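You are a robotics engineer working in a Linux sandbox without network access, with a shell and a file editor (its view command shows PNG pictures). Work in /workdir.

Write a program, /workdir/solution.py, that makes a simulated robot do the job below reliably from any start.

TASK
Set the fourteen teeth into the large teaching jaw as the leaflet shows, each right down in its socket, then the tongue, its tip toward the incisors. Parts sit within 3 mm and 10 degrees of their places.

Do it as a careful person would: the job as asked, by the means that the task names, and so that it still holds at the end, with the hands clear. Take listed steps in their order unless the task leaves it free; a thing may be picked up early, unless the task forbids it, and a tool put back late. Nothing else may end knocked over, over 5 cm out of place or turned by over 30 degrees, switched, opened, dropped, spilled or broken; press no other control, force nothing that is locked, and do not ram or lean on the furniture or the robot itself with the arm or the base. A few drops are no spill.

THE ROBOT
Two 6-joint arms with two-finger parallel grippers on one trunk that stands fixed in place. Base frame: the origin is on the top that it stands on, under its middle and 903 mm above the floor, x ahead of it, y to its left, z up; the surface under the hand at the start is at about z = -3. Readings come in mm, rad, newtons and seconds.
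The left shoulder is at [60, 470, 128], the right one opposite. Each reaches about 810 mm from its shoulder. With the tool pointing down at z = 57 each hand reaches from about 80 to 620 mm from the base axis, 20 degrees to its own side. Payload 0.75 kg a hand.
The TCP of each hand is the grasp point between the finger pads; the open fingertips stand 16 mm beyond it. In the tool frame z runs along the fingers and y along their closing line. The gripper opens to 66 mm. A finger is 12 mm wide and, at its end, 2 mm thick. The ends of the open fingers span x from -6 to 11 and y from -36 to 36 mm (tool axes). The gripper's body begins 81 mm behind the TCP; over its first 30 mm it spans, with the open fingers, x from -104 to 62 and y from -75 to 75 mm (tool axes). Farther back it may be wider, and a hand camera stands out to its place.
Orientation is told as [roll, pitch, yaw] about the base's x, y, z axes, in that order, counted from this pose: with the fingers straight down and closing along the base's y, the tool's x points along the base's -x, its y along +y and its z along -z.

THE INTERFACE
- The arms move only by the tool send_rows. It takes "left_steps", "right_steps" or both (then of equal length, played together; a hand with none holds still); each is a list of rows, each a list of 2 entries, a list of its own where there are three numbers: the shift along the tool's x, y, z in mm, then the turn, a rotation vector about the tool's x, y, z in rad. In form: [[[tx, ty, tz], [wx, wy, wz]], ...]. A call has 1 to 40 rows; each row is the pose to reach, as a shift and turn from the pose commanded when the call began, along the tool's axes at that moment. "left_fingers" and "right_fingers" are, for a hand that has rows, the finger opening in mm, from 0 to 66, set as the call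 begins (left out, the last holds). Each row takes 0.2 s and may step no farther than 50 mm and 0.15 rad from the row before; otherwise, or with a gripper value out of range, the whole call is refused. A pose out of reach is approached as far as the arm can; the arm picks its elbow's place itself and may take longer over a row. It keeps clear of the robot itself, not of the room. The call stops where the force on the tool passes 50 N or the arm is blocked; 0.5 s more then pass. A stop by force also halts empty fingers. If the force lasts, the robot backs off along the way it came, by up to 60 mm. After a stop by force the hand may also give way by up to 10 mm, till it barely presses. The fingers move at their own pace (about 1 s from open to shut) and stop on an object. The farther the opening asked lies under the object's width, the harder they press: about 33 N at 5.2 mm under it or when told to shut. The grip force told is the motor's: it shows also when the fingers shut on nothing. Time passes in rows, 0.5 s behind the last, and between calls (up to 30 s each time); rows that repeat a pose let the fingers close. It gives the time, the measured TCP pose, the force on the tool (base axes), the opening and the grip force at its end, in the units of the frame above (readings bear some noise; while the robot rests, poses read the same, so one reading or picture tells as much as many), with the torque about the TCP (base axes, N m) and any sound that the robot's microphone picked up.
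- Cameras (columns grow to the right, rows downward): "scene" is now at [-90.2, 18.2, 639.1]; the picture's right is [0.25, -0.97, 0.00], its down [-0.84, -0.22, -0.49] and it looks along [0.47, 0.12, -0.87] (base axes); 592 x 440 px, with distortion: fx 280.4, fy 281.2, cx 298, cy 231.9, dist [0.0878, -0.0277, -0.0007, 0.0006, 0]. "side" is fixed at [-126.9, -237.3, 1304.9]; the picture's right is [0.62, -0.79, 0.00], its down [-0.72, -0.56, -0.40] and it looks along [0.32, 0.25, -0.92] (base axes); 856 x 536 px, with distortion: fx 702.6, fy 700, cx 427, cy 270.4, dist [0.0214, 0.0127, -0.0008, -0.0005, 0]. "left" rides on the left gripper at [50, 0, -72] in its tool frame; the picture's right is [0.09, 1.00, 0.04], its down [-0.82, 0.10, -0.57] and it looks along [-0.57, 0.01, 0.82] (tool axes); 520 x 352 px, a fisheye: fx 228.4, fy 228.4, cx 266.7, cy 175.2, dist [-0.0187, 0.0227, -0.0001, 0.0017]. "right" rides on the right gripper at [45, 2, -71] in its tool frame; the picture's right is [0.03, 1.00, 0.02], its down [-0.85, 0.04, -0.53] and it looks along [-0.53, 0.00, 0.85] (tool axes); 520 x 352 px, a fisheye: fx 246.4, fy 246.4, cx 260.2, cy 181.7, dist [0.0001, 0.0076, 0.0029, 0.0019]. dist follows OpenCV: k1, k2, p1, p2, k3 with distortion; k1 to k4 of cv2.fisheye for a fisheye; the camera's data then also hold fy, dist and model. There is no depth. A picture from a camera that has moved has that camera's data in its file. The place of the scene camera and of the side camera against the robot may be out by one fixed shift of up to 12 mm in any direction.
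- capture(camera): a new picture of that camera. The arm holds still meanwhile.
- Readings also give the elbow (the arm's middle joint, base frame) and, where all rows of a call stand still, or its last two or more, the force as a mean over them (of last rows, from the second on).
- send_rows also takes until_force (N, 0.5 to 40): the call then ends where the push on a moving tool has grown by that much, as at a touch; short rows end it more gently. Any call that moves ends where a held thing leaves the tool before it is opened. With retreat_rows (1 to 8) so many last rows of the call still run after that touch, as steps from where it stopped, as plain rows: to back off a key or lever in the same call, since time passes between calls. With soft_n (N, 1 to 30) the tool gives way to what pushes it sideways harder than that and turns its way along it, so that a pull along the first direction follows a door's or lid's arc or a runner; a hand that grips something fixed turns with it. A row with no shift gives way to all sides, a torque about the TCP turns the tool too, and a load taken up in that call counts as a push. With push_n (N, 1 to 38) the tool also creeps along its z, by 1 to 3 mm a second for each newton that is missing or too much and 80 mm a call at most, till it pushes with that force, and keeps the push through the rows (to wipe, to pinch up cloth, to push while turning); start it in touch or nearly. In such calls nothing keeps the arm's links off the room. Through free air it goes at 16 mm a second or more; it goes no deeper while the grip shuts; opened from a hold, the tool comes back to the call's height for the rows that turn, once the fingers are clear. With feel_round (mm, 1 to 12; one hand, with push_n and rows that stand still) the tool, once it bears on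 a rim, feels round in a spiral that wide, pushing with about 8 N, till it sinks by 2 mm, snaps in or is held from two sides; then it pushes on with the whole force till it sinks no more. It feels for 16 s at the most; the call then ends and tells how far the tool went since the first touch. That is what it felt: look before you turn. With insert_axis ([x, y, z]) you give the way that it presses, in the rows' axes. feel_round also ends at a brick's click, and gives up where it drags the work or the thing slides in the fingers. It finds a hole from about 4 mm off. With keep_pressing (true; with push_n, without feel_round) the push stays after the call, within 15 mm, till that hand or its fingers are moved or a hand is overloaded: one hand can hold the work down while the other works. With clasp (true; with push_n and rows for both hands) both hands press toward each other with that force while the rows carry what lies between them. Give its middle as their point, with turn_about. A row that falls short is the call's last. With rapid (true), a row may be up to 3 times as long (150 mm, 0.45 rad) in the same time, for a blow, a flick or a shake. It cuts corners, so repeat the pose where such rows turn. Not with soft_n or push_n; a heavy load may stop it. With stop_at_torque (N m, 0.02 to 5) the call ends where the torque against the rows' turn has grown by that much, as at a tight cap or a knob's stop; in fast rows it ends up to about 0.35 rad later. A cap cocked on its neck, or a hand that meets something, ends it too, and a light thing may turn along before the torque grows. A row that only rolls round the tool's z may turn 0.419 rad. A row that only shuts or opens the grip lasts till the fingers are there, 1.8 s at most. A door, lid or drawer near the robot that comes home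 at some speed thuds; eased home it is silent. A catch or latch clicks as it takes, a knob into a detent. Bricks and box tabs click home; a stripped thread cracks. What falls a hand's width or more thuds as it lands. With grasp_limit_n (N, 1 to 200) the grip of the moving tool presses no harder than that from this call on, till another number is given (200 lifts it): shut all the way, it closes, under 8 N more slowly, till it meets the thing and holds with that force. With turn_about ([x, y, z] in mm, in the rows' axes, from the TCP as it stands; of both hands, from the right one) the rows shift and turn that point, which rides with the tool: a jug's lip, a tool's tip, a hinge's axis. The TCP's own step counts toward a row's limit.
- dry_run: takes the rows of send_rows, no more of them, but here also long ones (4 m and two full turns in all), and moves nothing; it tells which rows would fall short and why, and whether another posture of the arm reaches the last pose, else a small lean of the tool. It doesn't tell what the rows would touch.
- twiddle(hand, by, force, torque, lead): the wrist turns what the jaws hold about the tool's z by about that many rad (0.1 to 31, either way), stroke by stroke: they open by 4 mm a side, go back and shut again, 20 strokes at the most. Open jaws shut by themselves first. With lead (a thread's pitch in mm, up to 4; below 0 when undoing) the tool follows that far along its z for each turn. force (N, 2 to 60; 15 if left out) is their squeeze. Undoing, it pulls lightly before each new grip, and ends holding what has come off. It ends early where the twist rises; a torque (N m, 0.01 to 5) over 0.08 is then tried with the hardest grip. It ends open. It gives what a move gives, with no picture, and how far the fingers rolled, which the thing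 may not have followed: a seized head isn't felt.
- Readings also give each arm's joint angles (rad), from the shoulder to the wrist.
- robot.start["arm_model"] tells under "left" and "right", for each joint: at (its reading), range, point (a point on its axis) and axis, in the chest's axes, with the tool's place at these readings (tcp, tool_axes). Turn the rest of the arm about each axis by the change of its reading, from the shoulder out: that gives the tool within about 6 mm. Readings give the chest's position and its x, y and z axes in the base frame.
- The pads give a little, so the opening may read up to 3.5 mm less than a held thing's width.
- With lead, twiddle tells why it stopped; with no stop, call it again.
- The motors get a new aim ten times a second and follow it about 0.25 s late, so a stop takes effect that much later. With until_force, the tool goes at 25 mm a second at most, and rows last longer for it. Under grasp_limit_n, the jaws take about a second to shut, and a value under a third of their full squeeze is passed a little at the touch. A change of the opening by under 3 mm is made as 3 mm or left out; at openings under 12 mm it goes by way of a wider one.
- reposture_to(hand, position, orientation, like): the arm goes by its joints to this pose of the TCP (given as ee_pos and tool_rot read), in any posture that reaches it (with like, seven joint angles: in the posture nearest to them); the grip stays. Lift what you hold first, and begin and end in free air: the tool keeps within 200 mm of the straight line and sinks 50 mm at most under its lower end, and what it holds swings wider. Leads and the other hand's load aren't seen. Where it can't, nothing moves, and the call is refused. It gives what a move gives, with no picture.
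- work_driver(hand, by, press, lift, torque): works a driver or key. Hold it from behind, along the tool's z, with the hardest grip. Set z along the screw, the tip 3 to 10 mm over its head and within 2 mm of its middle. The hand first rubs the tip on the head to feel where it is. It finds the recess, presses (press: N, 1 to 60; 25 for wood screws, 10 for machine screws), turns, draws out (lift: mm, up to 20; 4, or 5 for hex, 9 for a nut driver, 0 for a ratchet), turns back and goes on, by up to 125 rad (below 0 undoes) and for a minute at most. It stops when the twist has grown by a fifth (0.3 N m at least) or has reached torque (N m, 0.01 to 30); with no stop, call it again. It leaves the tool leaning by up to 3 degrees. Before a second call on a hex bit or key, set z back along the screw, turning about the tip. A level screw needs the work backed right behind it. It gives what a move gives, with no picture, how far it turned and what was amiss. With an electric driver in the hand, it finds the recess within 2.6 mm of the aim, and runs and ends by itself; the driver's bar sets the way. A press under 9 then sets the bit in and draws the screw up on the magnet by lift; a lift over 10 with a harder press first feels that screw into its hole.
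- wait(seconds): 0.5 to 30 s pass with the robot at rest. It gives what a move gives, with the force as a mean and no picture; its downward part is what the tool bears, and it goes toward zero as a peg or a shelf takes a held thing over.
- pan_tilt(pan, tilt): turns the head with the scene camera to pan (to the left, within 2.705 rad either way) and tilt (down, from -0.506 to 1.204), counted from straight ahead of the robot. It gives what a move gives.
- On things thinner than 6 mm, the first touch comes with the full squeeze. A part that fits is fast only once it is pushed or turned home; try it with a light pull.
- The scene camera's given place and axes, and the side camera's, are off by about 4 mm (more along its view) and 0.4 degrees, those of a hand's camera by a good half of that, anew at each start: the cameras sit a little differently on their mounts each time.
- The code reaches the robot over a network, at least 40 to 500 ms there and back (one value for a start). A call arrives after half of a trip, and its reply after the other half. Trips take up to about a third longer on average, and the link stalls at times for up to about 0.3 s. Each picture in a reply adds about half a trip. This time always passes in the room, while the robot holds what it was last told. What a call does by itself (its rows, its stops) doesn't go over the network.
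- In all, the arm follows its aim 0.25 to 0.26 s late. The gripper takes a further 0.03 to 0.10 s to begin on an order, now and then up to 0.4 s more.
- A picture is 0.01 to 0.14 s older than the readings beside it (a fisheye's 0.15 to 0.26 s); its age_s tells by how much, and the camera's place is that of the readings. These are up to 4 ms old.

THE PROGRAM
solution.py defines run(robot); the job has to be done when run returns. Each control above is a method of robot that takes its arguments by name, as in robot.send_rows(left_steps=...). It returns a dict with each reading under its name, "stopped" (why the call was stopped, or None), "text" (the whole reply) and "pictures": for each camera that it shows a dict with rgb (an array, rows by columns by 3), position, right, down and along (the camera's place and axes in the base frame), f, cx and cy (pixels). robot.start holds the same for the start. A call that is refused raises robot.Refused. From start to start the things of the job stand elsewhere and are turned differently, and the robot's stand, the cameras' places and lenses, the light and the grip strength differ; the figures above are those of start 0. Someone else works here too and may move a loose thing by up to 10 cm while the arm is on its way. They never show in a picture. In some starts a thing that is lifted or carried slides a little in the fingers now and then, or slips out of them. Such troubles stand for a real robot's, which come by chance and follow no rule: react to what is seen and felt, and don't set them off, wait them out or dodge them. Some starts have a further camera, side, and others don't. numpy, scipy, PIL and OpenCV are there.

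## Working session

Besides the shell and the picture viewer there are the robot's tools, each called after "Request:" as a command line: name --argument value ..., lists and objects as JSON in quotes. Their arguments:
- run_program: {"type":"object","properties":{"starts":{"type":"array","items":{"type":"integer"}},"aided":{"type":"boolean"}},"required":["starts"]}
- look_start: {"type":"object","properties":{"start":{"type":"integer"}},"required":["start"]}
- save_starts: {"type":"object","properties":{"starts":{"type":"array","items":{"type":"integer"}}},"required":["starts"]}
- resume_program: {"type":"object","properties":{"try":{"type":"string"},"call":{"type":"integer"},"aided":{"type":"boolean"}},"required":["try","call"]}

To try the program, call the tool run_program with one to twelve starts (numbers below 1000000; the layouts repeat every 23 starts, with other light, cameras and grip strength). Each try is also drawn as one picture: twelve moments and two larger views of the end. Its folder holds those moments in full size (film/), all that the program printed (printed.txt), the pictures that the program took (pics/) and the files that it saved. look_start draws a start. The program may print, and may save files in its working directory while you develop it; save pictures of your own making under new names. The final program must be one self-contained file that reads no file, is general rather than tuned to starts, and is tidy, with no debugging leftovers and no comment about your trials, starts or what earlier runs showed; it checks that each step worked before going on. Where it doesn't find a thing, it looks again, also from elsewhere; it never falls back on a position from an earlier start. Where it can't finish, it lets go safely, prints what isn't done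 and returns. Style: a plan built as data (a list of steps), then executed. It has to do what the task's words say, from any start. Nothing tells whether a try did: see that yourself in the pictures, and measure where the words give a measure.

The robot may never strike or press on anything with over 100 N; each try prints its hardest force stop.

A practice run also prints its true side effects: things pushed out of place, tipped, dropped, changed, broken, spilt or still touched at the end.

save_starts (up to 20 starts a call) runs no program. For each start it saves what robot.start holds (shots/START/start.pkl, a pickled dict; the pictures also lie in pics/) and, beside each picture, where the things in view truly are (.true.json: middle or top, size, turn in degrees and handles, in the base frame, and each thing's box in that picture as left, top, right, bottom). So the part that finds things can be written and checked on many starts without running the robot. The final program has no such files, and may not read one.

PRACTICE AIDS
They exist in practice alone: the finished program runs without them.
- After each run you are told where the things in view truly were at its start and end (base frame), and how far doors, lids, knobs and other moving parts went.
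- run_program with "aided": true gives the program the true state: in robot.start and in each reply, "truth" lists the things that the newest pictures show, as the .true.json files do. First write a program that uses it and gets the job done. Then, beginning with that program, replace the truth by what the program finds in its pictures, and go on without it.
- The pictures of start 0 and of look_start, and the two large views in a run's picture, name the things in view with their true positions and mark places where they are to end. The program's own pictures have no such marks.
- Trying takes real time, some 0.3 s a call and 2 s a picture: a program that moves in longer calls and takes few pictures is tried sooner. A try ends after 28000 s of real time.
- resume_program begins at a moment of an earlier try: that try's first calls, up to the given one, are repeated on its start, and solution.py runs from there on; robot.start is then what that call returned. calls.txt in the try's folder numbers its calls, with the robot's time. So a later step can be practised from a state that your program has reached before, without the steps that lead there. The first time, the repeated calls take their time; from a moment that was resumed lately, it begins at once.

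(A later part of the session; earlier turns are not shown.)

View /workdir/v/a.png

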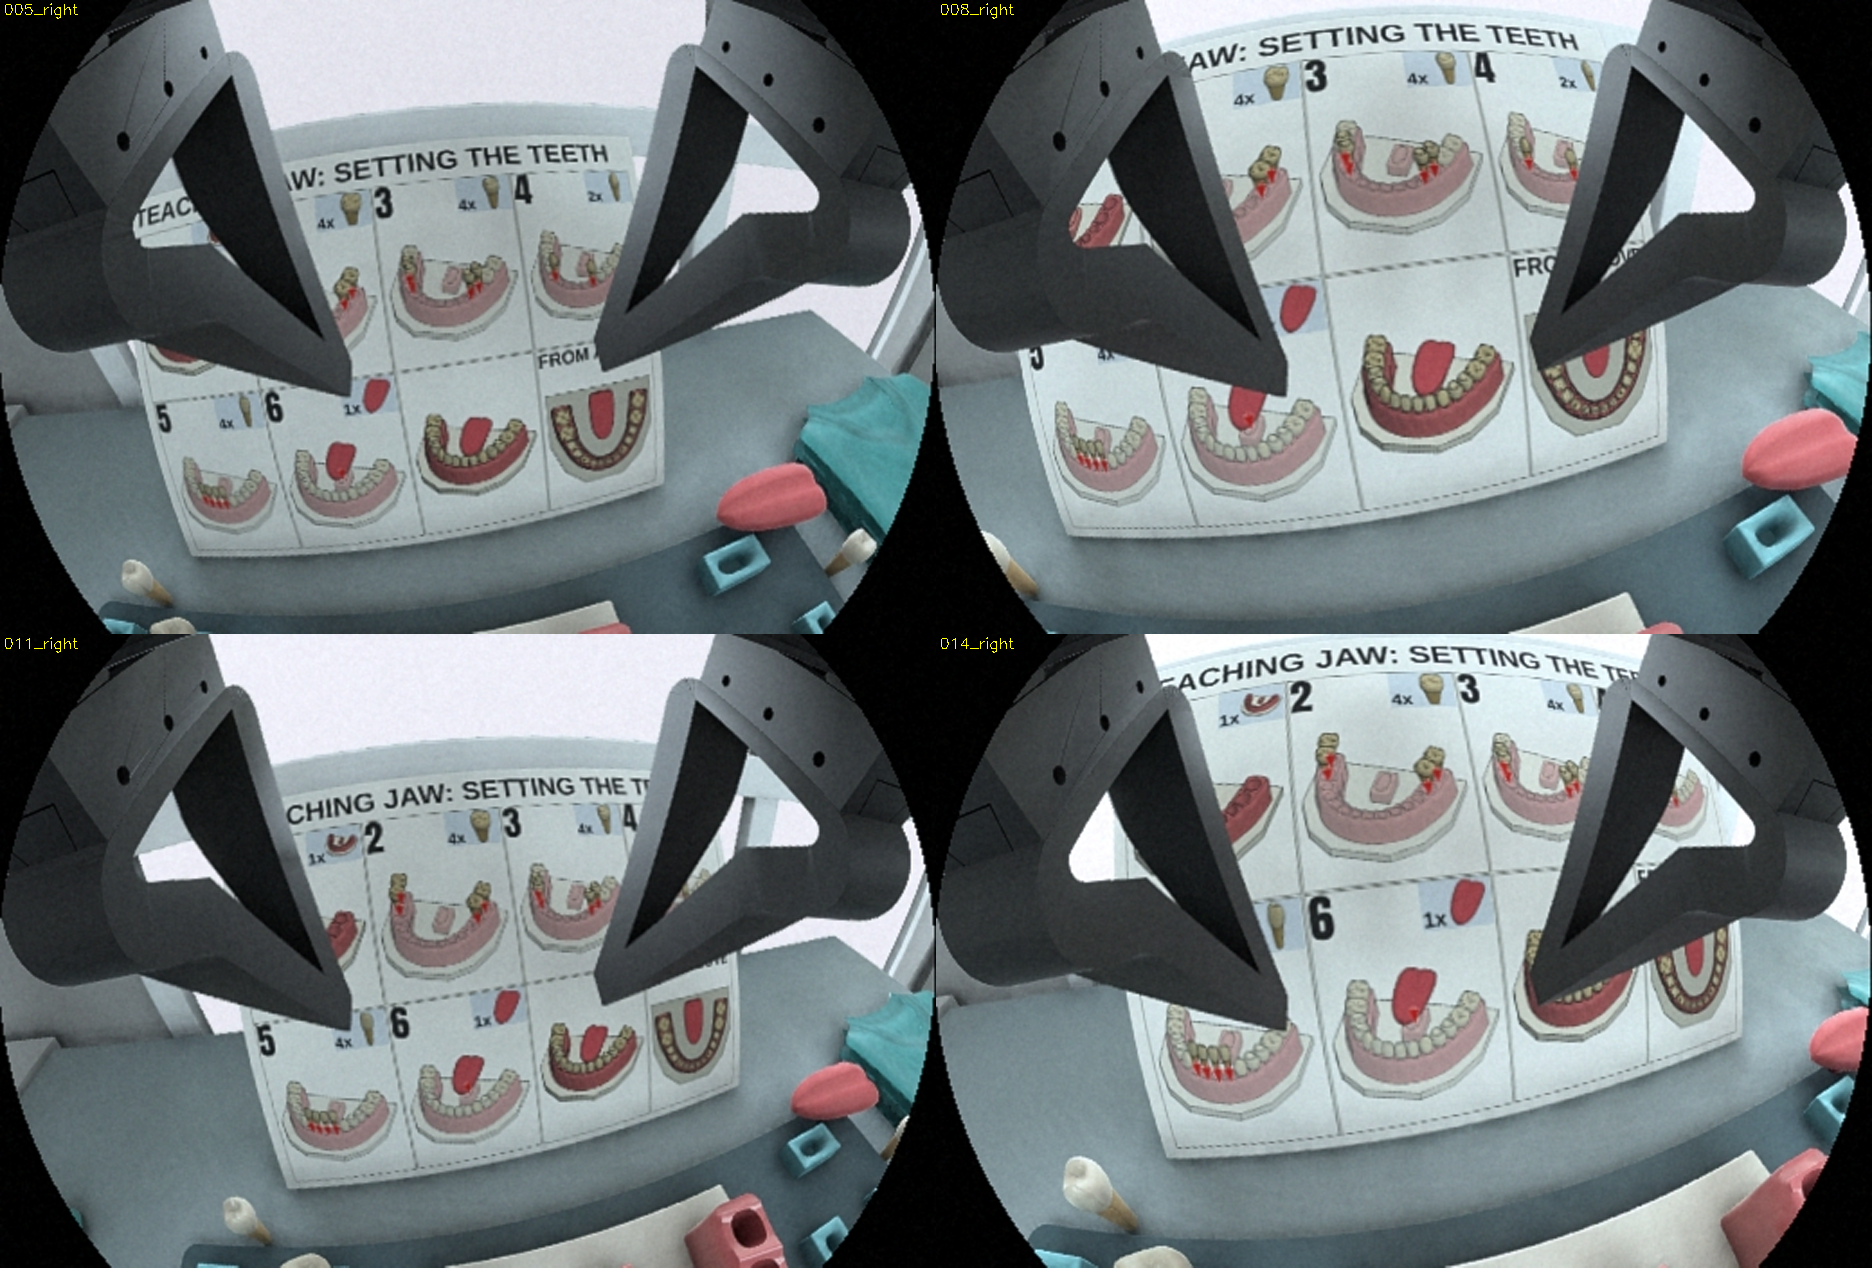

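View /workdir/v/b.png

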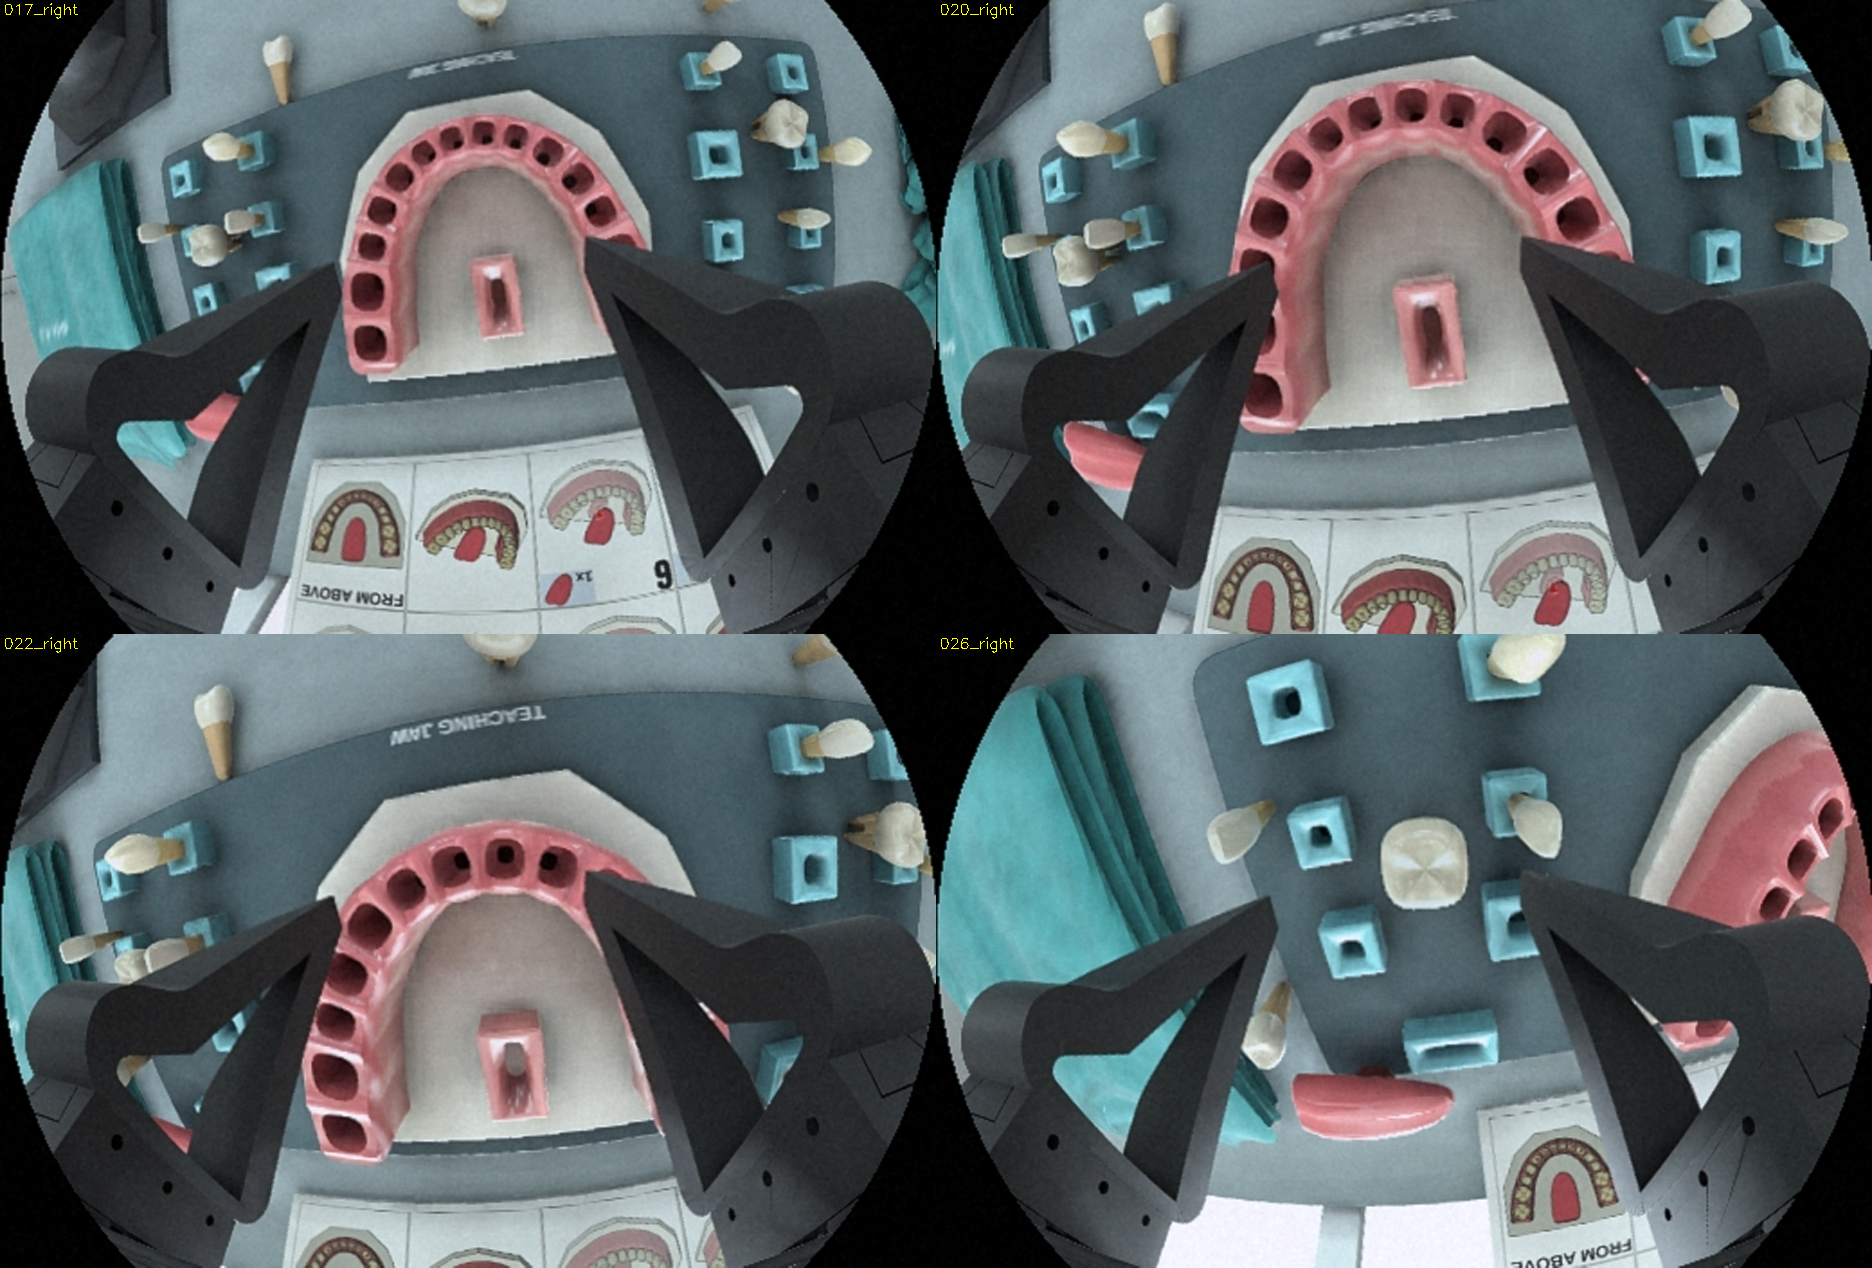

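View /workdir/v/c.png

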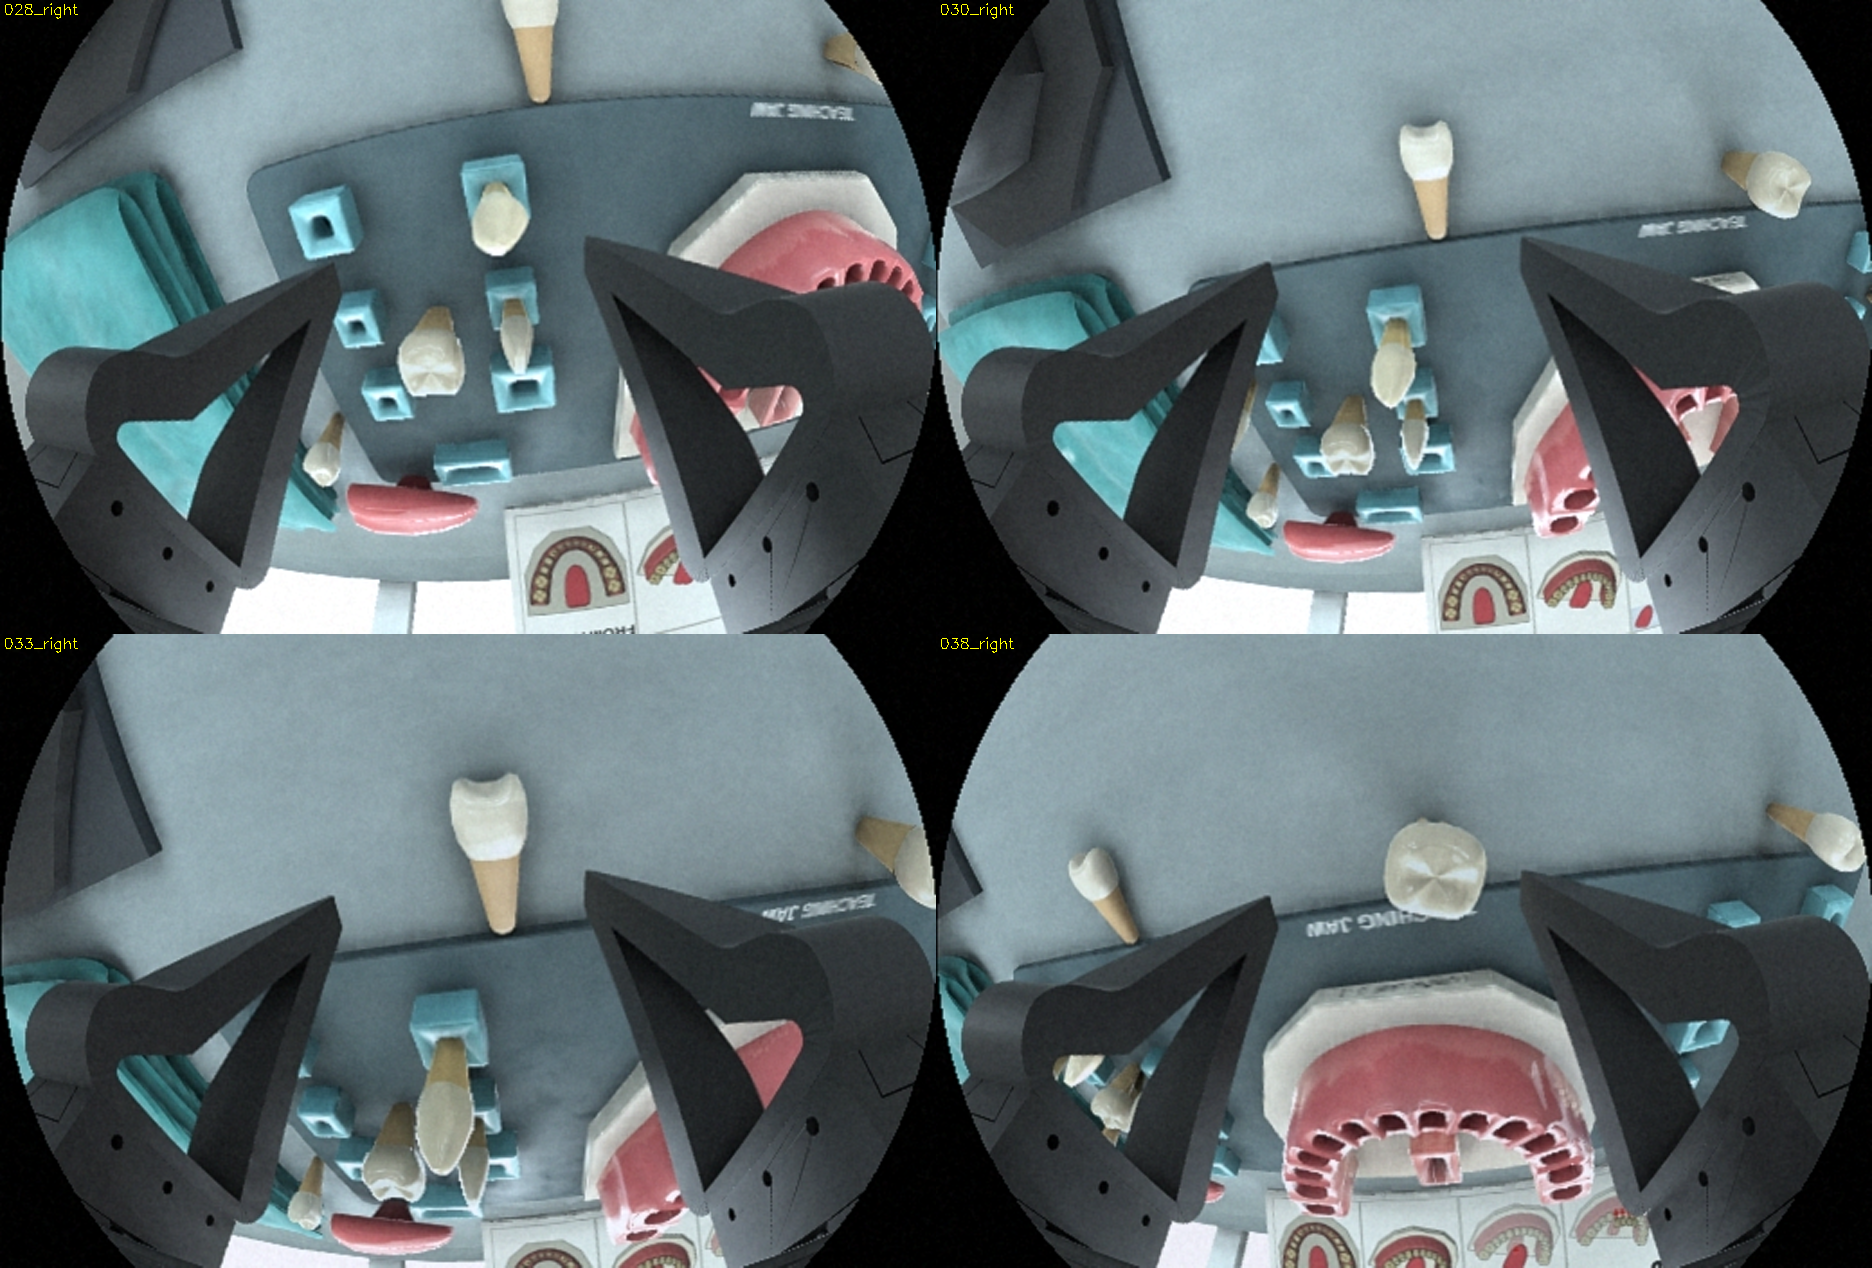

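```bash
cd /workdir; cat > dev/kin.py <<'E'
import numpy as np
from scipy.spatial.transform import Rotation as Rot
R0=np.diag([-1.,1,-1])
def rpy(r): return Rot.from_euler('xyz',r).as_matrix()@R0
def to_rpy(R): return Rot.from_matrix(R@R0).as_euler('xyz')
def Rz(a): c,s=np.cos(a),np.sin(a); return np.array([[c,-s,0],[s,c,0],[0,0,1.]])
def Ry(a): c,s=np.cos(a),np.sin(a); return np.array([[c,0,s],[0,1.,0],[-s,0,c]])
def Rx(a): c,s=np.cos(a),np.sin(a); return np.array([[1.,0,0],[0,c,-s],[0,s,c]])
L1=np.hypot(300,59.55); A1=np.arctan2(59.55,300); L2=300.; L3=199.7
SG={'left':-1,'right':1}
def shoulder(h): return np.array([60,-470.*SG[h],128])
def fk(h,q):
    s=SG[h]
    R=Rz(s*q[0])@Ry(q[1]); p=shoulder(h)+R@np.array([59.55,0,300])
    R=R@Ry(q[2]); p=p+R[:,2]*L2
    R=R@Rz(s*q[3])@Ry(q[4])@Rz(s*q[5])
    return p+R[:,2]*L3,R
def ik(h,p,R,like=None):
    s=SG[h]
    w=p-R[:,2]*L3-shoulder(h)
    a=np.arctan2(w[1],w[0]); r=np.hypot(w[0],w[1]); d=np.linalg.norm(w)
    c=(d*d-L1*L1-L2*L2)/(2*L1*L2)
    if abs(c)>1: return None
    e=np.arccos(c)
    q1=np.arctan2(r,w[2])-np.arctan2(L2*np.sin(e),L1+L2*c)-A1
    q2=e+A1
    M=(Rz(a)@Ry(q1+q2)).T@R
    q4=np.arccos(np.clip(M[2,2],-1,1)); q3=np.arctan2(M[1,2],M[0,2]); q5=np.arctan2(M[2,1],-M[2,0])
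    return np.array([s*a,q1,q2,s*q3,q4,s*q5])
def q6(r,h): q=np.array(r[h+'_joint angles']); return q[[0,1,3,4,5,6]]
E
cat > dev/t1.py <<'E'
import sys,pickle; sys.path.insert(0,'dev')
from kin import *
np.set_printoptions(precision=2,suppress=True,linewidth=200)
for s in (0,1,15):
    st=pickle.load(open(f'shots/{s}/start.pkl','rb'))
    for h in ('left','right'):
        m=st['arm_model'][h]; q=np.array(m['at'])[[0,1,3,4,5,6]]
        p,R=fk(h,q); print(h,p-np.array(m['tcp'])-[0,0,128],np.degrees(Rot.from_matrix(R@np.array(m['tool_axes'])).as_rotvec()), p-st[h+'_ee_pos'], (ik(h,np.array(st[h+'_ee_pos']),rpy(st[h+'_tool_rot']))-q)*1000)
L=pickle.load(open('runs/004_start15/log.pkl','rb'))
for e in L:
    if e['kind']=='go':
        r=e['r']; qm=ik('right',np.array(r['right_ee_pos']),rpy(r['right_tool_rot'])); qc=ik('right',e['p'],e['R'])
        print(qm, (qm-q6(r,'right'))*1000, None if qc is None else (qm-qc)*1000, [l for l in r['text'].split('\n') if 'short' in l or 'reach' in l])
print(L[2]['r']['truth'][:2] if isinstance(L[2]['r']['truth'],list) else L[2]['r']['truth'])
E
python3 dev/t1.py; python3 -c "
import os
os.environ['MUJOCO_GL']='osmesa'
import mujoco; print(mujoco.__version__, mujoco.__file__)" 2>&1 | tail -1
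```

```text
left [-0.05  0.01  0.  ] [-0.    0.05 -0.04] [-0.35  0.01  0.  ] [-0.36  0.4  -0.46 -0.78 -0.54 -0.25]
right [-0.06  0.05  0.04] [0.   0.05 0.04] [-0.16  0.05  0.04] [ 0.17 -0.85  1.6  -1.3  -1.53 -0.38]
left [-0.04  0.03  0.04] [-0.01  0.04 -0.05] [-0.14  0.13  0.04] [ 0.35  0.34 -0.37 -0.92 -0.44  1.53]
right [-0.06  0.05 -0.02] [0.   0.04 0.04] [ 0.04  0.35 -0.02] [-0.51 -1.3   1.71  0.07 -0.79  0.24]
left [-0.05 -0.05  0.03] [-0.    0.04 -0.05] [-0.45  0.15 -0.07] [ 0.73  1.02 -1.4  -0.47 -0.34  1.52]
right [-0.06 -0.    0.07] [0.   0.05 0.04] [0.14 0.3  0.07] [-0.64 -1.27  1.76  0.18 -1.01  1.16]
[ 0.72  0.19  1.23 -0.01  1.74  0.72] [-1.06 -1.15  0.05 -0.35  0.29 -0.93] [ 1.39 -3.7   5.49 -5.35  2.81 -1.47] []
[ 0.81  0.39  1.09 -0.33  1.36  0.82] [-0.52  1.06 -0.94 -0.27 -1.22  0.99] [ -3.35  -0.72   2.84   0.45   7.6  -10.6 ] []
[ 0.78  0.49  1.22 -0.34  1.12  0.87] [ 0.19  1.5  -0.32 -1.93  0.58  3.62] [ 8.74 -2.95 -9.12 -0.38  7.69 -6.41] []
[ 0.84  0.36  1.17 -0.34  1.34  0.86] [-0.26 -0.3   0.25 -1.48 -0.04  1.06] [ 0.09 20.02  4.85 -3.14  3.77 -9.42] []
[ 0.93  0.85  0.29 -0.36  1.72  0.82] [-0.12 -0.66 -0.66 -0.32 -0.71  0.56] None ['right hand out of reach, approached as far as the arm can: row 3 (row 3: the arm is stretched; short by 12.0 mm and 0.0 rad)']
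[ 0.89  0.8   0.7  -0.36  1.37  0.9 ] [-1.   -2.16  4.51 -1.38 -3.51  1.28] [ -3.48 -68.56 138.57  -5.71 -64.06   4.55] []
[ 0.96  0.71  0.61 -0.37  1.59  0.9 ] [ 0.6  -1.47  3.14  0.69 -1.4   1.16] [  -6.92 -105.2   256.18    3.34 -110.44   35.13] []
[0.8  0.66 0.74 0.22 1.96 0.86] [ 1.07 -1.91  1.33 -1.   -2.5   1.16] [ -4.99 -40.69 107.98 -15.52 -48.24 -18.36] []
[0.79 0.63 1.02 0.21 1.72 0.8 ] [ 0.36 -2.08  2.46  0.27 -2.08  1.34] [ -5.7  -26.35  73.84  -7.84 -29.86 -11.91] []
[0.86 0.51 1.29 0.22 1.56 0.83] [ 0.74  0.34  0.32 -0.85 -0.57  1.71] [-12.68 -15.62  51.72 -11.16 -16.81 -18.16] []
[ 0.63 -0.08  1.94  0.    1.29  0.63] [-0.67  0.05 -0.91  0.1   1.06  1.28] [-22.37 -16.98  26.8    0.1   -1.22 -24.41] []
[ 0.55 -0.06  2.13 -0.    1.06  0.55] [ 0.15  0.6  -0.32 -0.25 -0.54  1.21] [-18.86 -32.17  25.72  -2.25  -6.4  -17.81] []
[ 0.77 -0.15  2.19 -0.01  1.1   0.78] [ 0.36  0.24  0.44 -0.12  0.14  1.57] [-24.21 -25.53  31.73  -7.12  -6.98 -20.99] []
[ 1.01 -0.2   2.24 -0.01  1.1   1.02] [ 1.9  -0.46 -0.89 -0.7   0.16  1.66] [-15.23 -29.57  35.12 -12.7   -4.33  -9.47] []
[ 1.02 -0.09  2.35 -0.01  0.88  1.02] [-0.48  0.08  0.24 -0.9  -0.55 -0.04] [-13.61 -41.51  35.02 -14.9   -5.34  -8.17] []
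[ 1.01 -0.23  2.21 -0.02  1.17  1.02] [-0.22 -0.04 -0.2  -1.64 -0.35  2.97] [-15.36 -27.52  49.16 -15.64  -5.82  -5.16] []
[ 1.21  0.22  1.65 -0.02  1.28  1.21] [ 0.28 -0.13  1.36 -1.19 -1.29  1.8 ] [ -4.3  -44.48  68.89 -15.19 -17.07   0.23] []
[ 1.21  0.28  1.72 -0.01  1.13  1.21] [-1.39 -0.41 -0.97 -0.45  0.   -0.27] [ -3.97 -39.58  48.8  -14.45 -14.2   -1.85] []
[ 1.21  0.21  1.53 -0.02  1.43  1.21] [ 0.11 -0.02 -0.79 -0.48  0.54 -0.32] [ -4.47 -21.98  66.57 -16.48 -15.46   0.11] []
[{'name': 'large incisor', 'centre': [271.0, 68.0, 31.0], 'size': [16.0, 14.0, 55.0], 'yaw': 40.0, 'tilt': 0, 'foot_top_z': [3.0, 59.0]}, {'name': 'large incisor', 'centre': [316.0, -263.0, 30.0], 'size': [16.0, 14.0, 55.0], 'yaw': 171.0, 'tilt': 0, 'foot_top_z': [3.0, 58.0]}]
AttributeError: 'NoneType' object has no attribute 'glGetError'
```

```bash
cd /workdir; cat > dev/exbase.py <<'E'
import pickle, time, os, sys
np.set_printoptions(precision=1,suppress=True,linewidth=200)
LOG=[]
class Arm:
    def __init__(s,robot,name):
        s.robot=robot; s.n=name; s.last=robot.start
        s.p=np.array(robot.start[name+'_ee_pos']); s.R=rpy(robot.start[name+'_tool_rot'])
    def meas(s): return np.array(s.last[s.n+'_ee_pos']),rpy(s.last[s.n+'_tool_rot'])
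    def q(s): return ik(s.n,*s.meas())
    def qc(s): return ik(s.n,s.p,s.R)
    def note(s,r,tag,t):
        s.last=r
        LOG.append(dict(kind='go',hand=s.n,p=s.p,R=s.R,r=r,tag=tag))
        mp,mR=s.meas()
        try: dq=(s.q()-s.qc())*1000
        except Exception: dq=None
        print(tag,s.n,'cmd',s.p,'err',(mp-s.p),'dq',dq,'F',r[s.n+'_contact_force'],'w',r[s.n+'_width'],r[s.n+'_grip_force'],r['stopped'],'t',r['time_s'],round(time.time()-t,1),[l for l in r['text'].split('\n') if not l.startswith(('left_','right_','time_s','chest','head','left joints','right joints','truth'))] or '')
    def sync(s,p,R):
        t=time.time()
        r=s.robot.reposture_to(hand=s.n,position=list(map(float,p)),orientation=list(map(float,to_rpy(R))))
        s.p=np.array(p,float); s.R=R; s.note(r,'sync',t); return r
    def rows(s,poses,fingers=None,tag='',**kw):
        rows=[[list(map(float,s.R.T@(p-s.p))),list(map(float,Rot.from_matrix(s.R.T@R).as_rotvec()))] for p,R in poses]
        a={s.n+'_steps':rows}
        if fingers is not None: a[s.n+'_fingers']=fingers
        t=time.time()
        r=s.robot.send_rows(**a,**kw)
        s.p,s.R=poses[-1]
        s.note(r,tag,t)
        return r
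    def go(s,p,R=None,fingers=None,step=35,rstep=0.13,hold=1,tag='',**kw):
        p=np.array(p,float); R=s.R if R is None else R
        q0=s.qc(); q1=ik(s.n,p,R)
        assert q1 is not None,(p,'unreachable')
        w=Rot.from_matrix(s.R.T@R).as_rotvec()
        if np.abs(q1-q0).max()>2.5:
            n=int(np.ceil(np.abs(q1-q0).max()/0.11))
            ps=[fk(s.n,q0+(q1-q0)*k/n) for k in range(1,n+1)]
            s.rows(ps[:n//2],fingers,tag); return s.rows(ps[n//2:]+[(p,R)]*(1+hold),fingers,tag,**kw)
        n=int(max(1,np.ceil(np.linalg.norm(p-s.p)/step),np.ceil(np.linalg.norm(w)/rstep)))
        ps=[(s.p+(p-s.p)*k/n,s.R@Rot.from_rotvec(w*k/n).as_matrix()) for k in range(1,n+1)]+[(p,R)]*hold
        return s.rows(ps,fingers,tag,**kw)
    def goq(s,q,**kw): return s.go(*fk(s.n,q),**kw)
    def cap(s,tag='',cam=None):
        r=s.robot.capture(camera=cam or s.n)
        LOG.append(dict(kind='cap',hand=s.n,p=s.p,R=s.R,r=r,tag=tag,cam=cam or s.n,last=s.last))
        return r
def save(robot):
    pickle.dump([dict(kind='start',r=robot.start)]+LOG,open('log.pkl','wb'))
E
cat > dev/ex2.py <<'E'
def run(robot):
    a=Arm(robot,'right')
    try:
        a.go(a.p,tag='still')
        a.sync([350,-120,200],rpy([0,0,0]))
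        a.go(a.p,tag='still')
        a.go(a.p,tag='still',hold=10)
        q=a.qc()
        for j in range(6):
            for d in [4]*6+[-4]*12+[4]*6:
                q=q.copy(); q[j]+=d/1000*(1 if j<3 else 2); a.goq(q,tag=f'j{j} {d}',hold=0)
        rng=np.random.default_rng(0)
        for k in range(30):
            a.go(np.array([350,-120,200])+rng.normal(size=3)*15,tag='rand',hold=k%3)
    finally:
        save(robot)
E
cat dev/kin.py dev/exbase.py dev/ex2.py > solution.py
```

```text
(no output)
```

Request:
run_program --starts '[15]'

```text
start 15: the program ran to its end; ended at 177 s after 178 calls; force stops 0; side effects: none; picture: runs/005_start15/film.png
truly, at the start (base frame, mm): large incisor middle [271.0, 68.0, 31.0], turned 40.0 degrees; large incisor middle [316.0, -263.0, 30.0], turned 171.0 degrees; large canine middle [337.0, 164.0, 32.0], turned -177.0 degrees; large premolar middle [398.0, -394.0, 20.0], turned -82.0 degrees; large premolar middle [498.0, 116.0, 20.0], turned -73.0 degrees; large molar middle [325.0, -302.0, 25.0], turned 174.0 degrees; large molar middle [209.0, -72.0, 17.0], turned 69.0 degrees; large incisor middle [299.0, -363.0, 27.0], turned 178.0 degrees; large incisor middle [381.0, 125.0, 27.0], turned -73.0 degrees; large canine middle [263.0, -262.0, 35.0], turned 131.0 degrees; large premolar middle [216.0, 97.0, 20.0], turned 148.0 degrees; large premolar middle [202.0, -234.0, -1.0], turned -26.0 degrees; large molar middle [452.0, 63.0, 30.0], turned 108.0 degrees; large molar middle [316.0, 111.0, 25.0], turned 157.0 degrees; model tongue middle [470.0, -357.0, 21.0], turned 78.0 degrees; rumpled scrub top middle [365.0, 383.0, 35.0], its own corners (two of the hem, then the upper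 outer ends) [[371.0, 289.0, -5.0], [346.0, 394.0, -7.0], [492.0, 299.0, 4.0], [303.0, 315.0, -7.0]], the middle of its top edge [400.0, 492.0, -4.0], 12% lying open
truly, at the end (base frame, mm): large incisor middle [271.0, 68.0, 31.0], turned 40.0 degrees; large incisor middle [316.0, -263.0, 30.0], turned 171.0 degrees; large canine middle [337.0, 164.0, 32.0], turned -177.0 degrees; large premolar middle [398.0, -394.0, 20.0], turned -82.0 degrees; large premolar middle [498.0, 116.0, 20.0], turned -73.0 degrees; large molar middle [325.0, -302.0, 25.0], turned 174.0 degrees; large molar middle [209.0, -72.0, 17.0], turned 69.0 degrees; large incisor middle [299.0, -363.0, 27.0], turned 178.0 degrees; large incisor middle [381.0, 125.0, 27.0], turned -73.0 degrees; large canine middle [263.0, -262.0, 35.0], turned 131.0 degrees; large premolar middle [216.0, 97.0, 20.0], turned 148.0 degrees; large premolar middle [202.0, -234.0, -1.0], turned -26.0 degrees; large molar middle [452.0, 63.0, 30.0], turned 108.0 degrees; large molar middle [316.0, 111.0, 25.0], turned 157.0 degrees; model tongue middle [470.0, -357.0, 21.0], turned 78.0 degrees; large teaching jaw middle [365.0, -99.0, 28.0], turned -92.0 degrees
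 [3.8, 5.8, 0.7] w 65.9 0.1 None t 154.8 0.6 
rand right cmd [ 372.4 -138.9  222.7] err [-1.4 -0.8 -8.5] dq [ 0.7  8.7 15.3  0.8 -1.4  4.6] F [-5.1, -4.1, -3.6] w 65.9 0.2 None t 156.1 0.8 
rand right cmd [ 370.2 -108.3  204. ] err [-0.2 -2.7 -9.4] dq [-3.6  9.3 16.6  0.4 -0.5 -5.7] F [-5.1, -5.5, -2.2] w 65.9 0.1 None t 157.6 0.9 
rand right cmd [345.3 -98.1 229.4] err [  1.2  -0.7 -20.6] dq [-3.4 30.3 21.7  1.1 -4.5 -4.8] F [-0.5, -0.5, -2.2] w 65.9 0.0 None t 158.7 1.0 
rand right cmd [ 377.  -100.3  205.4] err [-3.2 -1.1 -8.9] dq [ 3.3  5.3 21.3  0.7 -1.1  5.2] F [-5.0, -4.9, -2.6] w 65.9 0.0 None t 160.1 0.8 
rand right cmd [ 331.9 -120.1  209.8] err [  2.7   0.3 -14.3] dq [-5.  30.6  2.6  1.1 -0.5 -5.2] F [5.0, 5.4, 2.0] w 65.9 0.1 None t 161.6 0.9 
rand right cmd [ 330.7 -114.1  206.4] err [  0.8  -2.9 -10.8] dq [-5.7 16.5 11.8  0.6  3.7 -6. ] F [-1.9, -2.6, -2.0] w 65.9 0.0 None t 162.5 0.6 
rand right cmd [ 360.4 -137.8  190.1] err [-0.3  0.9 -7.3] dq [ 1.8 14.3  2.9  0.2 -0.9  5.7] F [1.2, 2.5, 1.7] w 65.9 0.2 None t 163.8 0.8 
rand right cmd [ 343.5 -137.5  226.1] err [  1.7  -1.2 -19.2] dq [-5.  31.2 18.8  0.4 -4.6 -7.4] F [0.9, 0.7, -2.9] w 65.9 0.1 None t 165.4 0.9 
rand right cmd [ 342.6 -115.1  196.1] err [ 1.  -1.9 -6.7] dq [-4.7 10.6  6.4  0.6  1.4 -4.8] F [-1.9, -2.3, 0.1] w 65.9 0.0 None t 166.5 0.7 
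rand right cmd [ 373.8 -100.2  209.5] err [-2.  -0.4 -9.8] dq [ 2.3  9.4 17.7  0.7 -3.   4.2] F [-5.4, -6.0, -3.5] w 65.9 0.0 None t 167.8 1.2 
rand right cmd [ 316.9 -119.2  210.3] err [  2.7   0.5 -14.2] dq [-4.6 29.4  4.4  0.9 -3.3 -7.8] F [4.1, 5.3, 2.2] w 65.9 0.0 None t 169.3 0.9 
rand right cmd [ 365.1 -129.3  227.3] err [-2.1 -0.9 -9.8] dq [ 1.4  5.5 24.7  1.4 -7.6  6.4] F [-5.0, -5.1, -3.4] w 65.9 0.1 None t 170.5 0.7 
rand right cmd [ 330.2 -129.9  214. ] err [  2.2  -0.4 -14.4] dq [-4.8 27.1  8.8  0.7 -3.3 -7.1] F [4.5, 5.0, 1.4] w 65.9 0.0 None t 171.8 0.8 
rand right cmd [350.7 -90.  202.8] err [  0.1  -3.5 -10.3] dq [ -4.9   3.7  28.8   0.7 -10.5  -5. ] F [-3.8, -6.2, -3.1] w 65.9 0.1 None t 173.3 0.9 
rand right cmd [ 340.5 -125.7  183.6] err [  0.1   2.3 -14.1] dq [ 2.7 33.4 -2.4  0.6  1.7  4.4] F [4.2, 5.2, 1.3] w 65.9 0.1 None t 174.4 0.7 
rand right cmd [ 330.8 -110.5  208.7] err [ 0.1 -3.3 -9.9] dq [-5.   8.  21.3  1.2 -4.5 -7.1] F [-2.5, -4.6, -2.0] w 65.9 0.0 None t 175.6 0.7 
rand right cmd [ 369.4 -131.3  225.3] err [-1.2 -1.8 -9.5] dq [-0.8  4.9 24.5  0.4 -7.5  3.1] F [-4.9, -5.6, -3.3] w 65.9 0.1 None t 177.1 1.2
```

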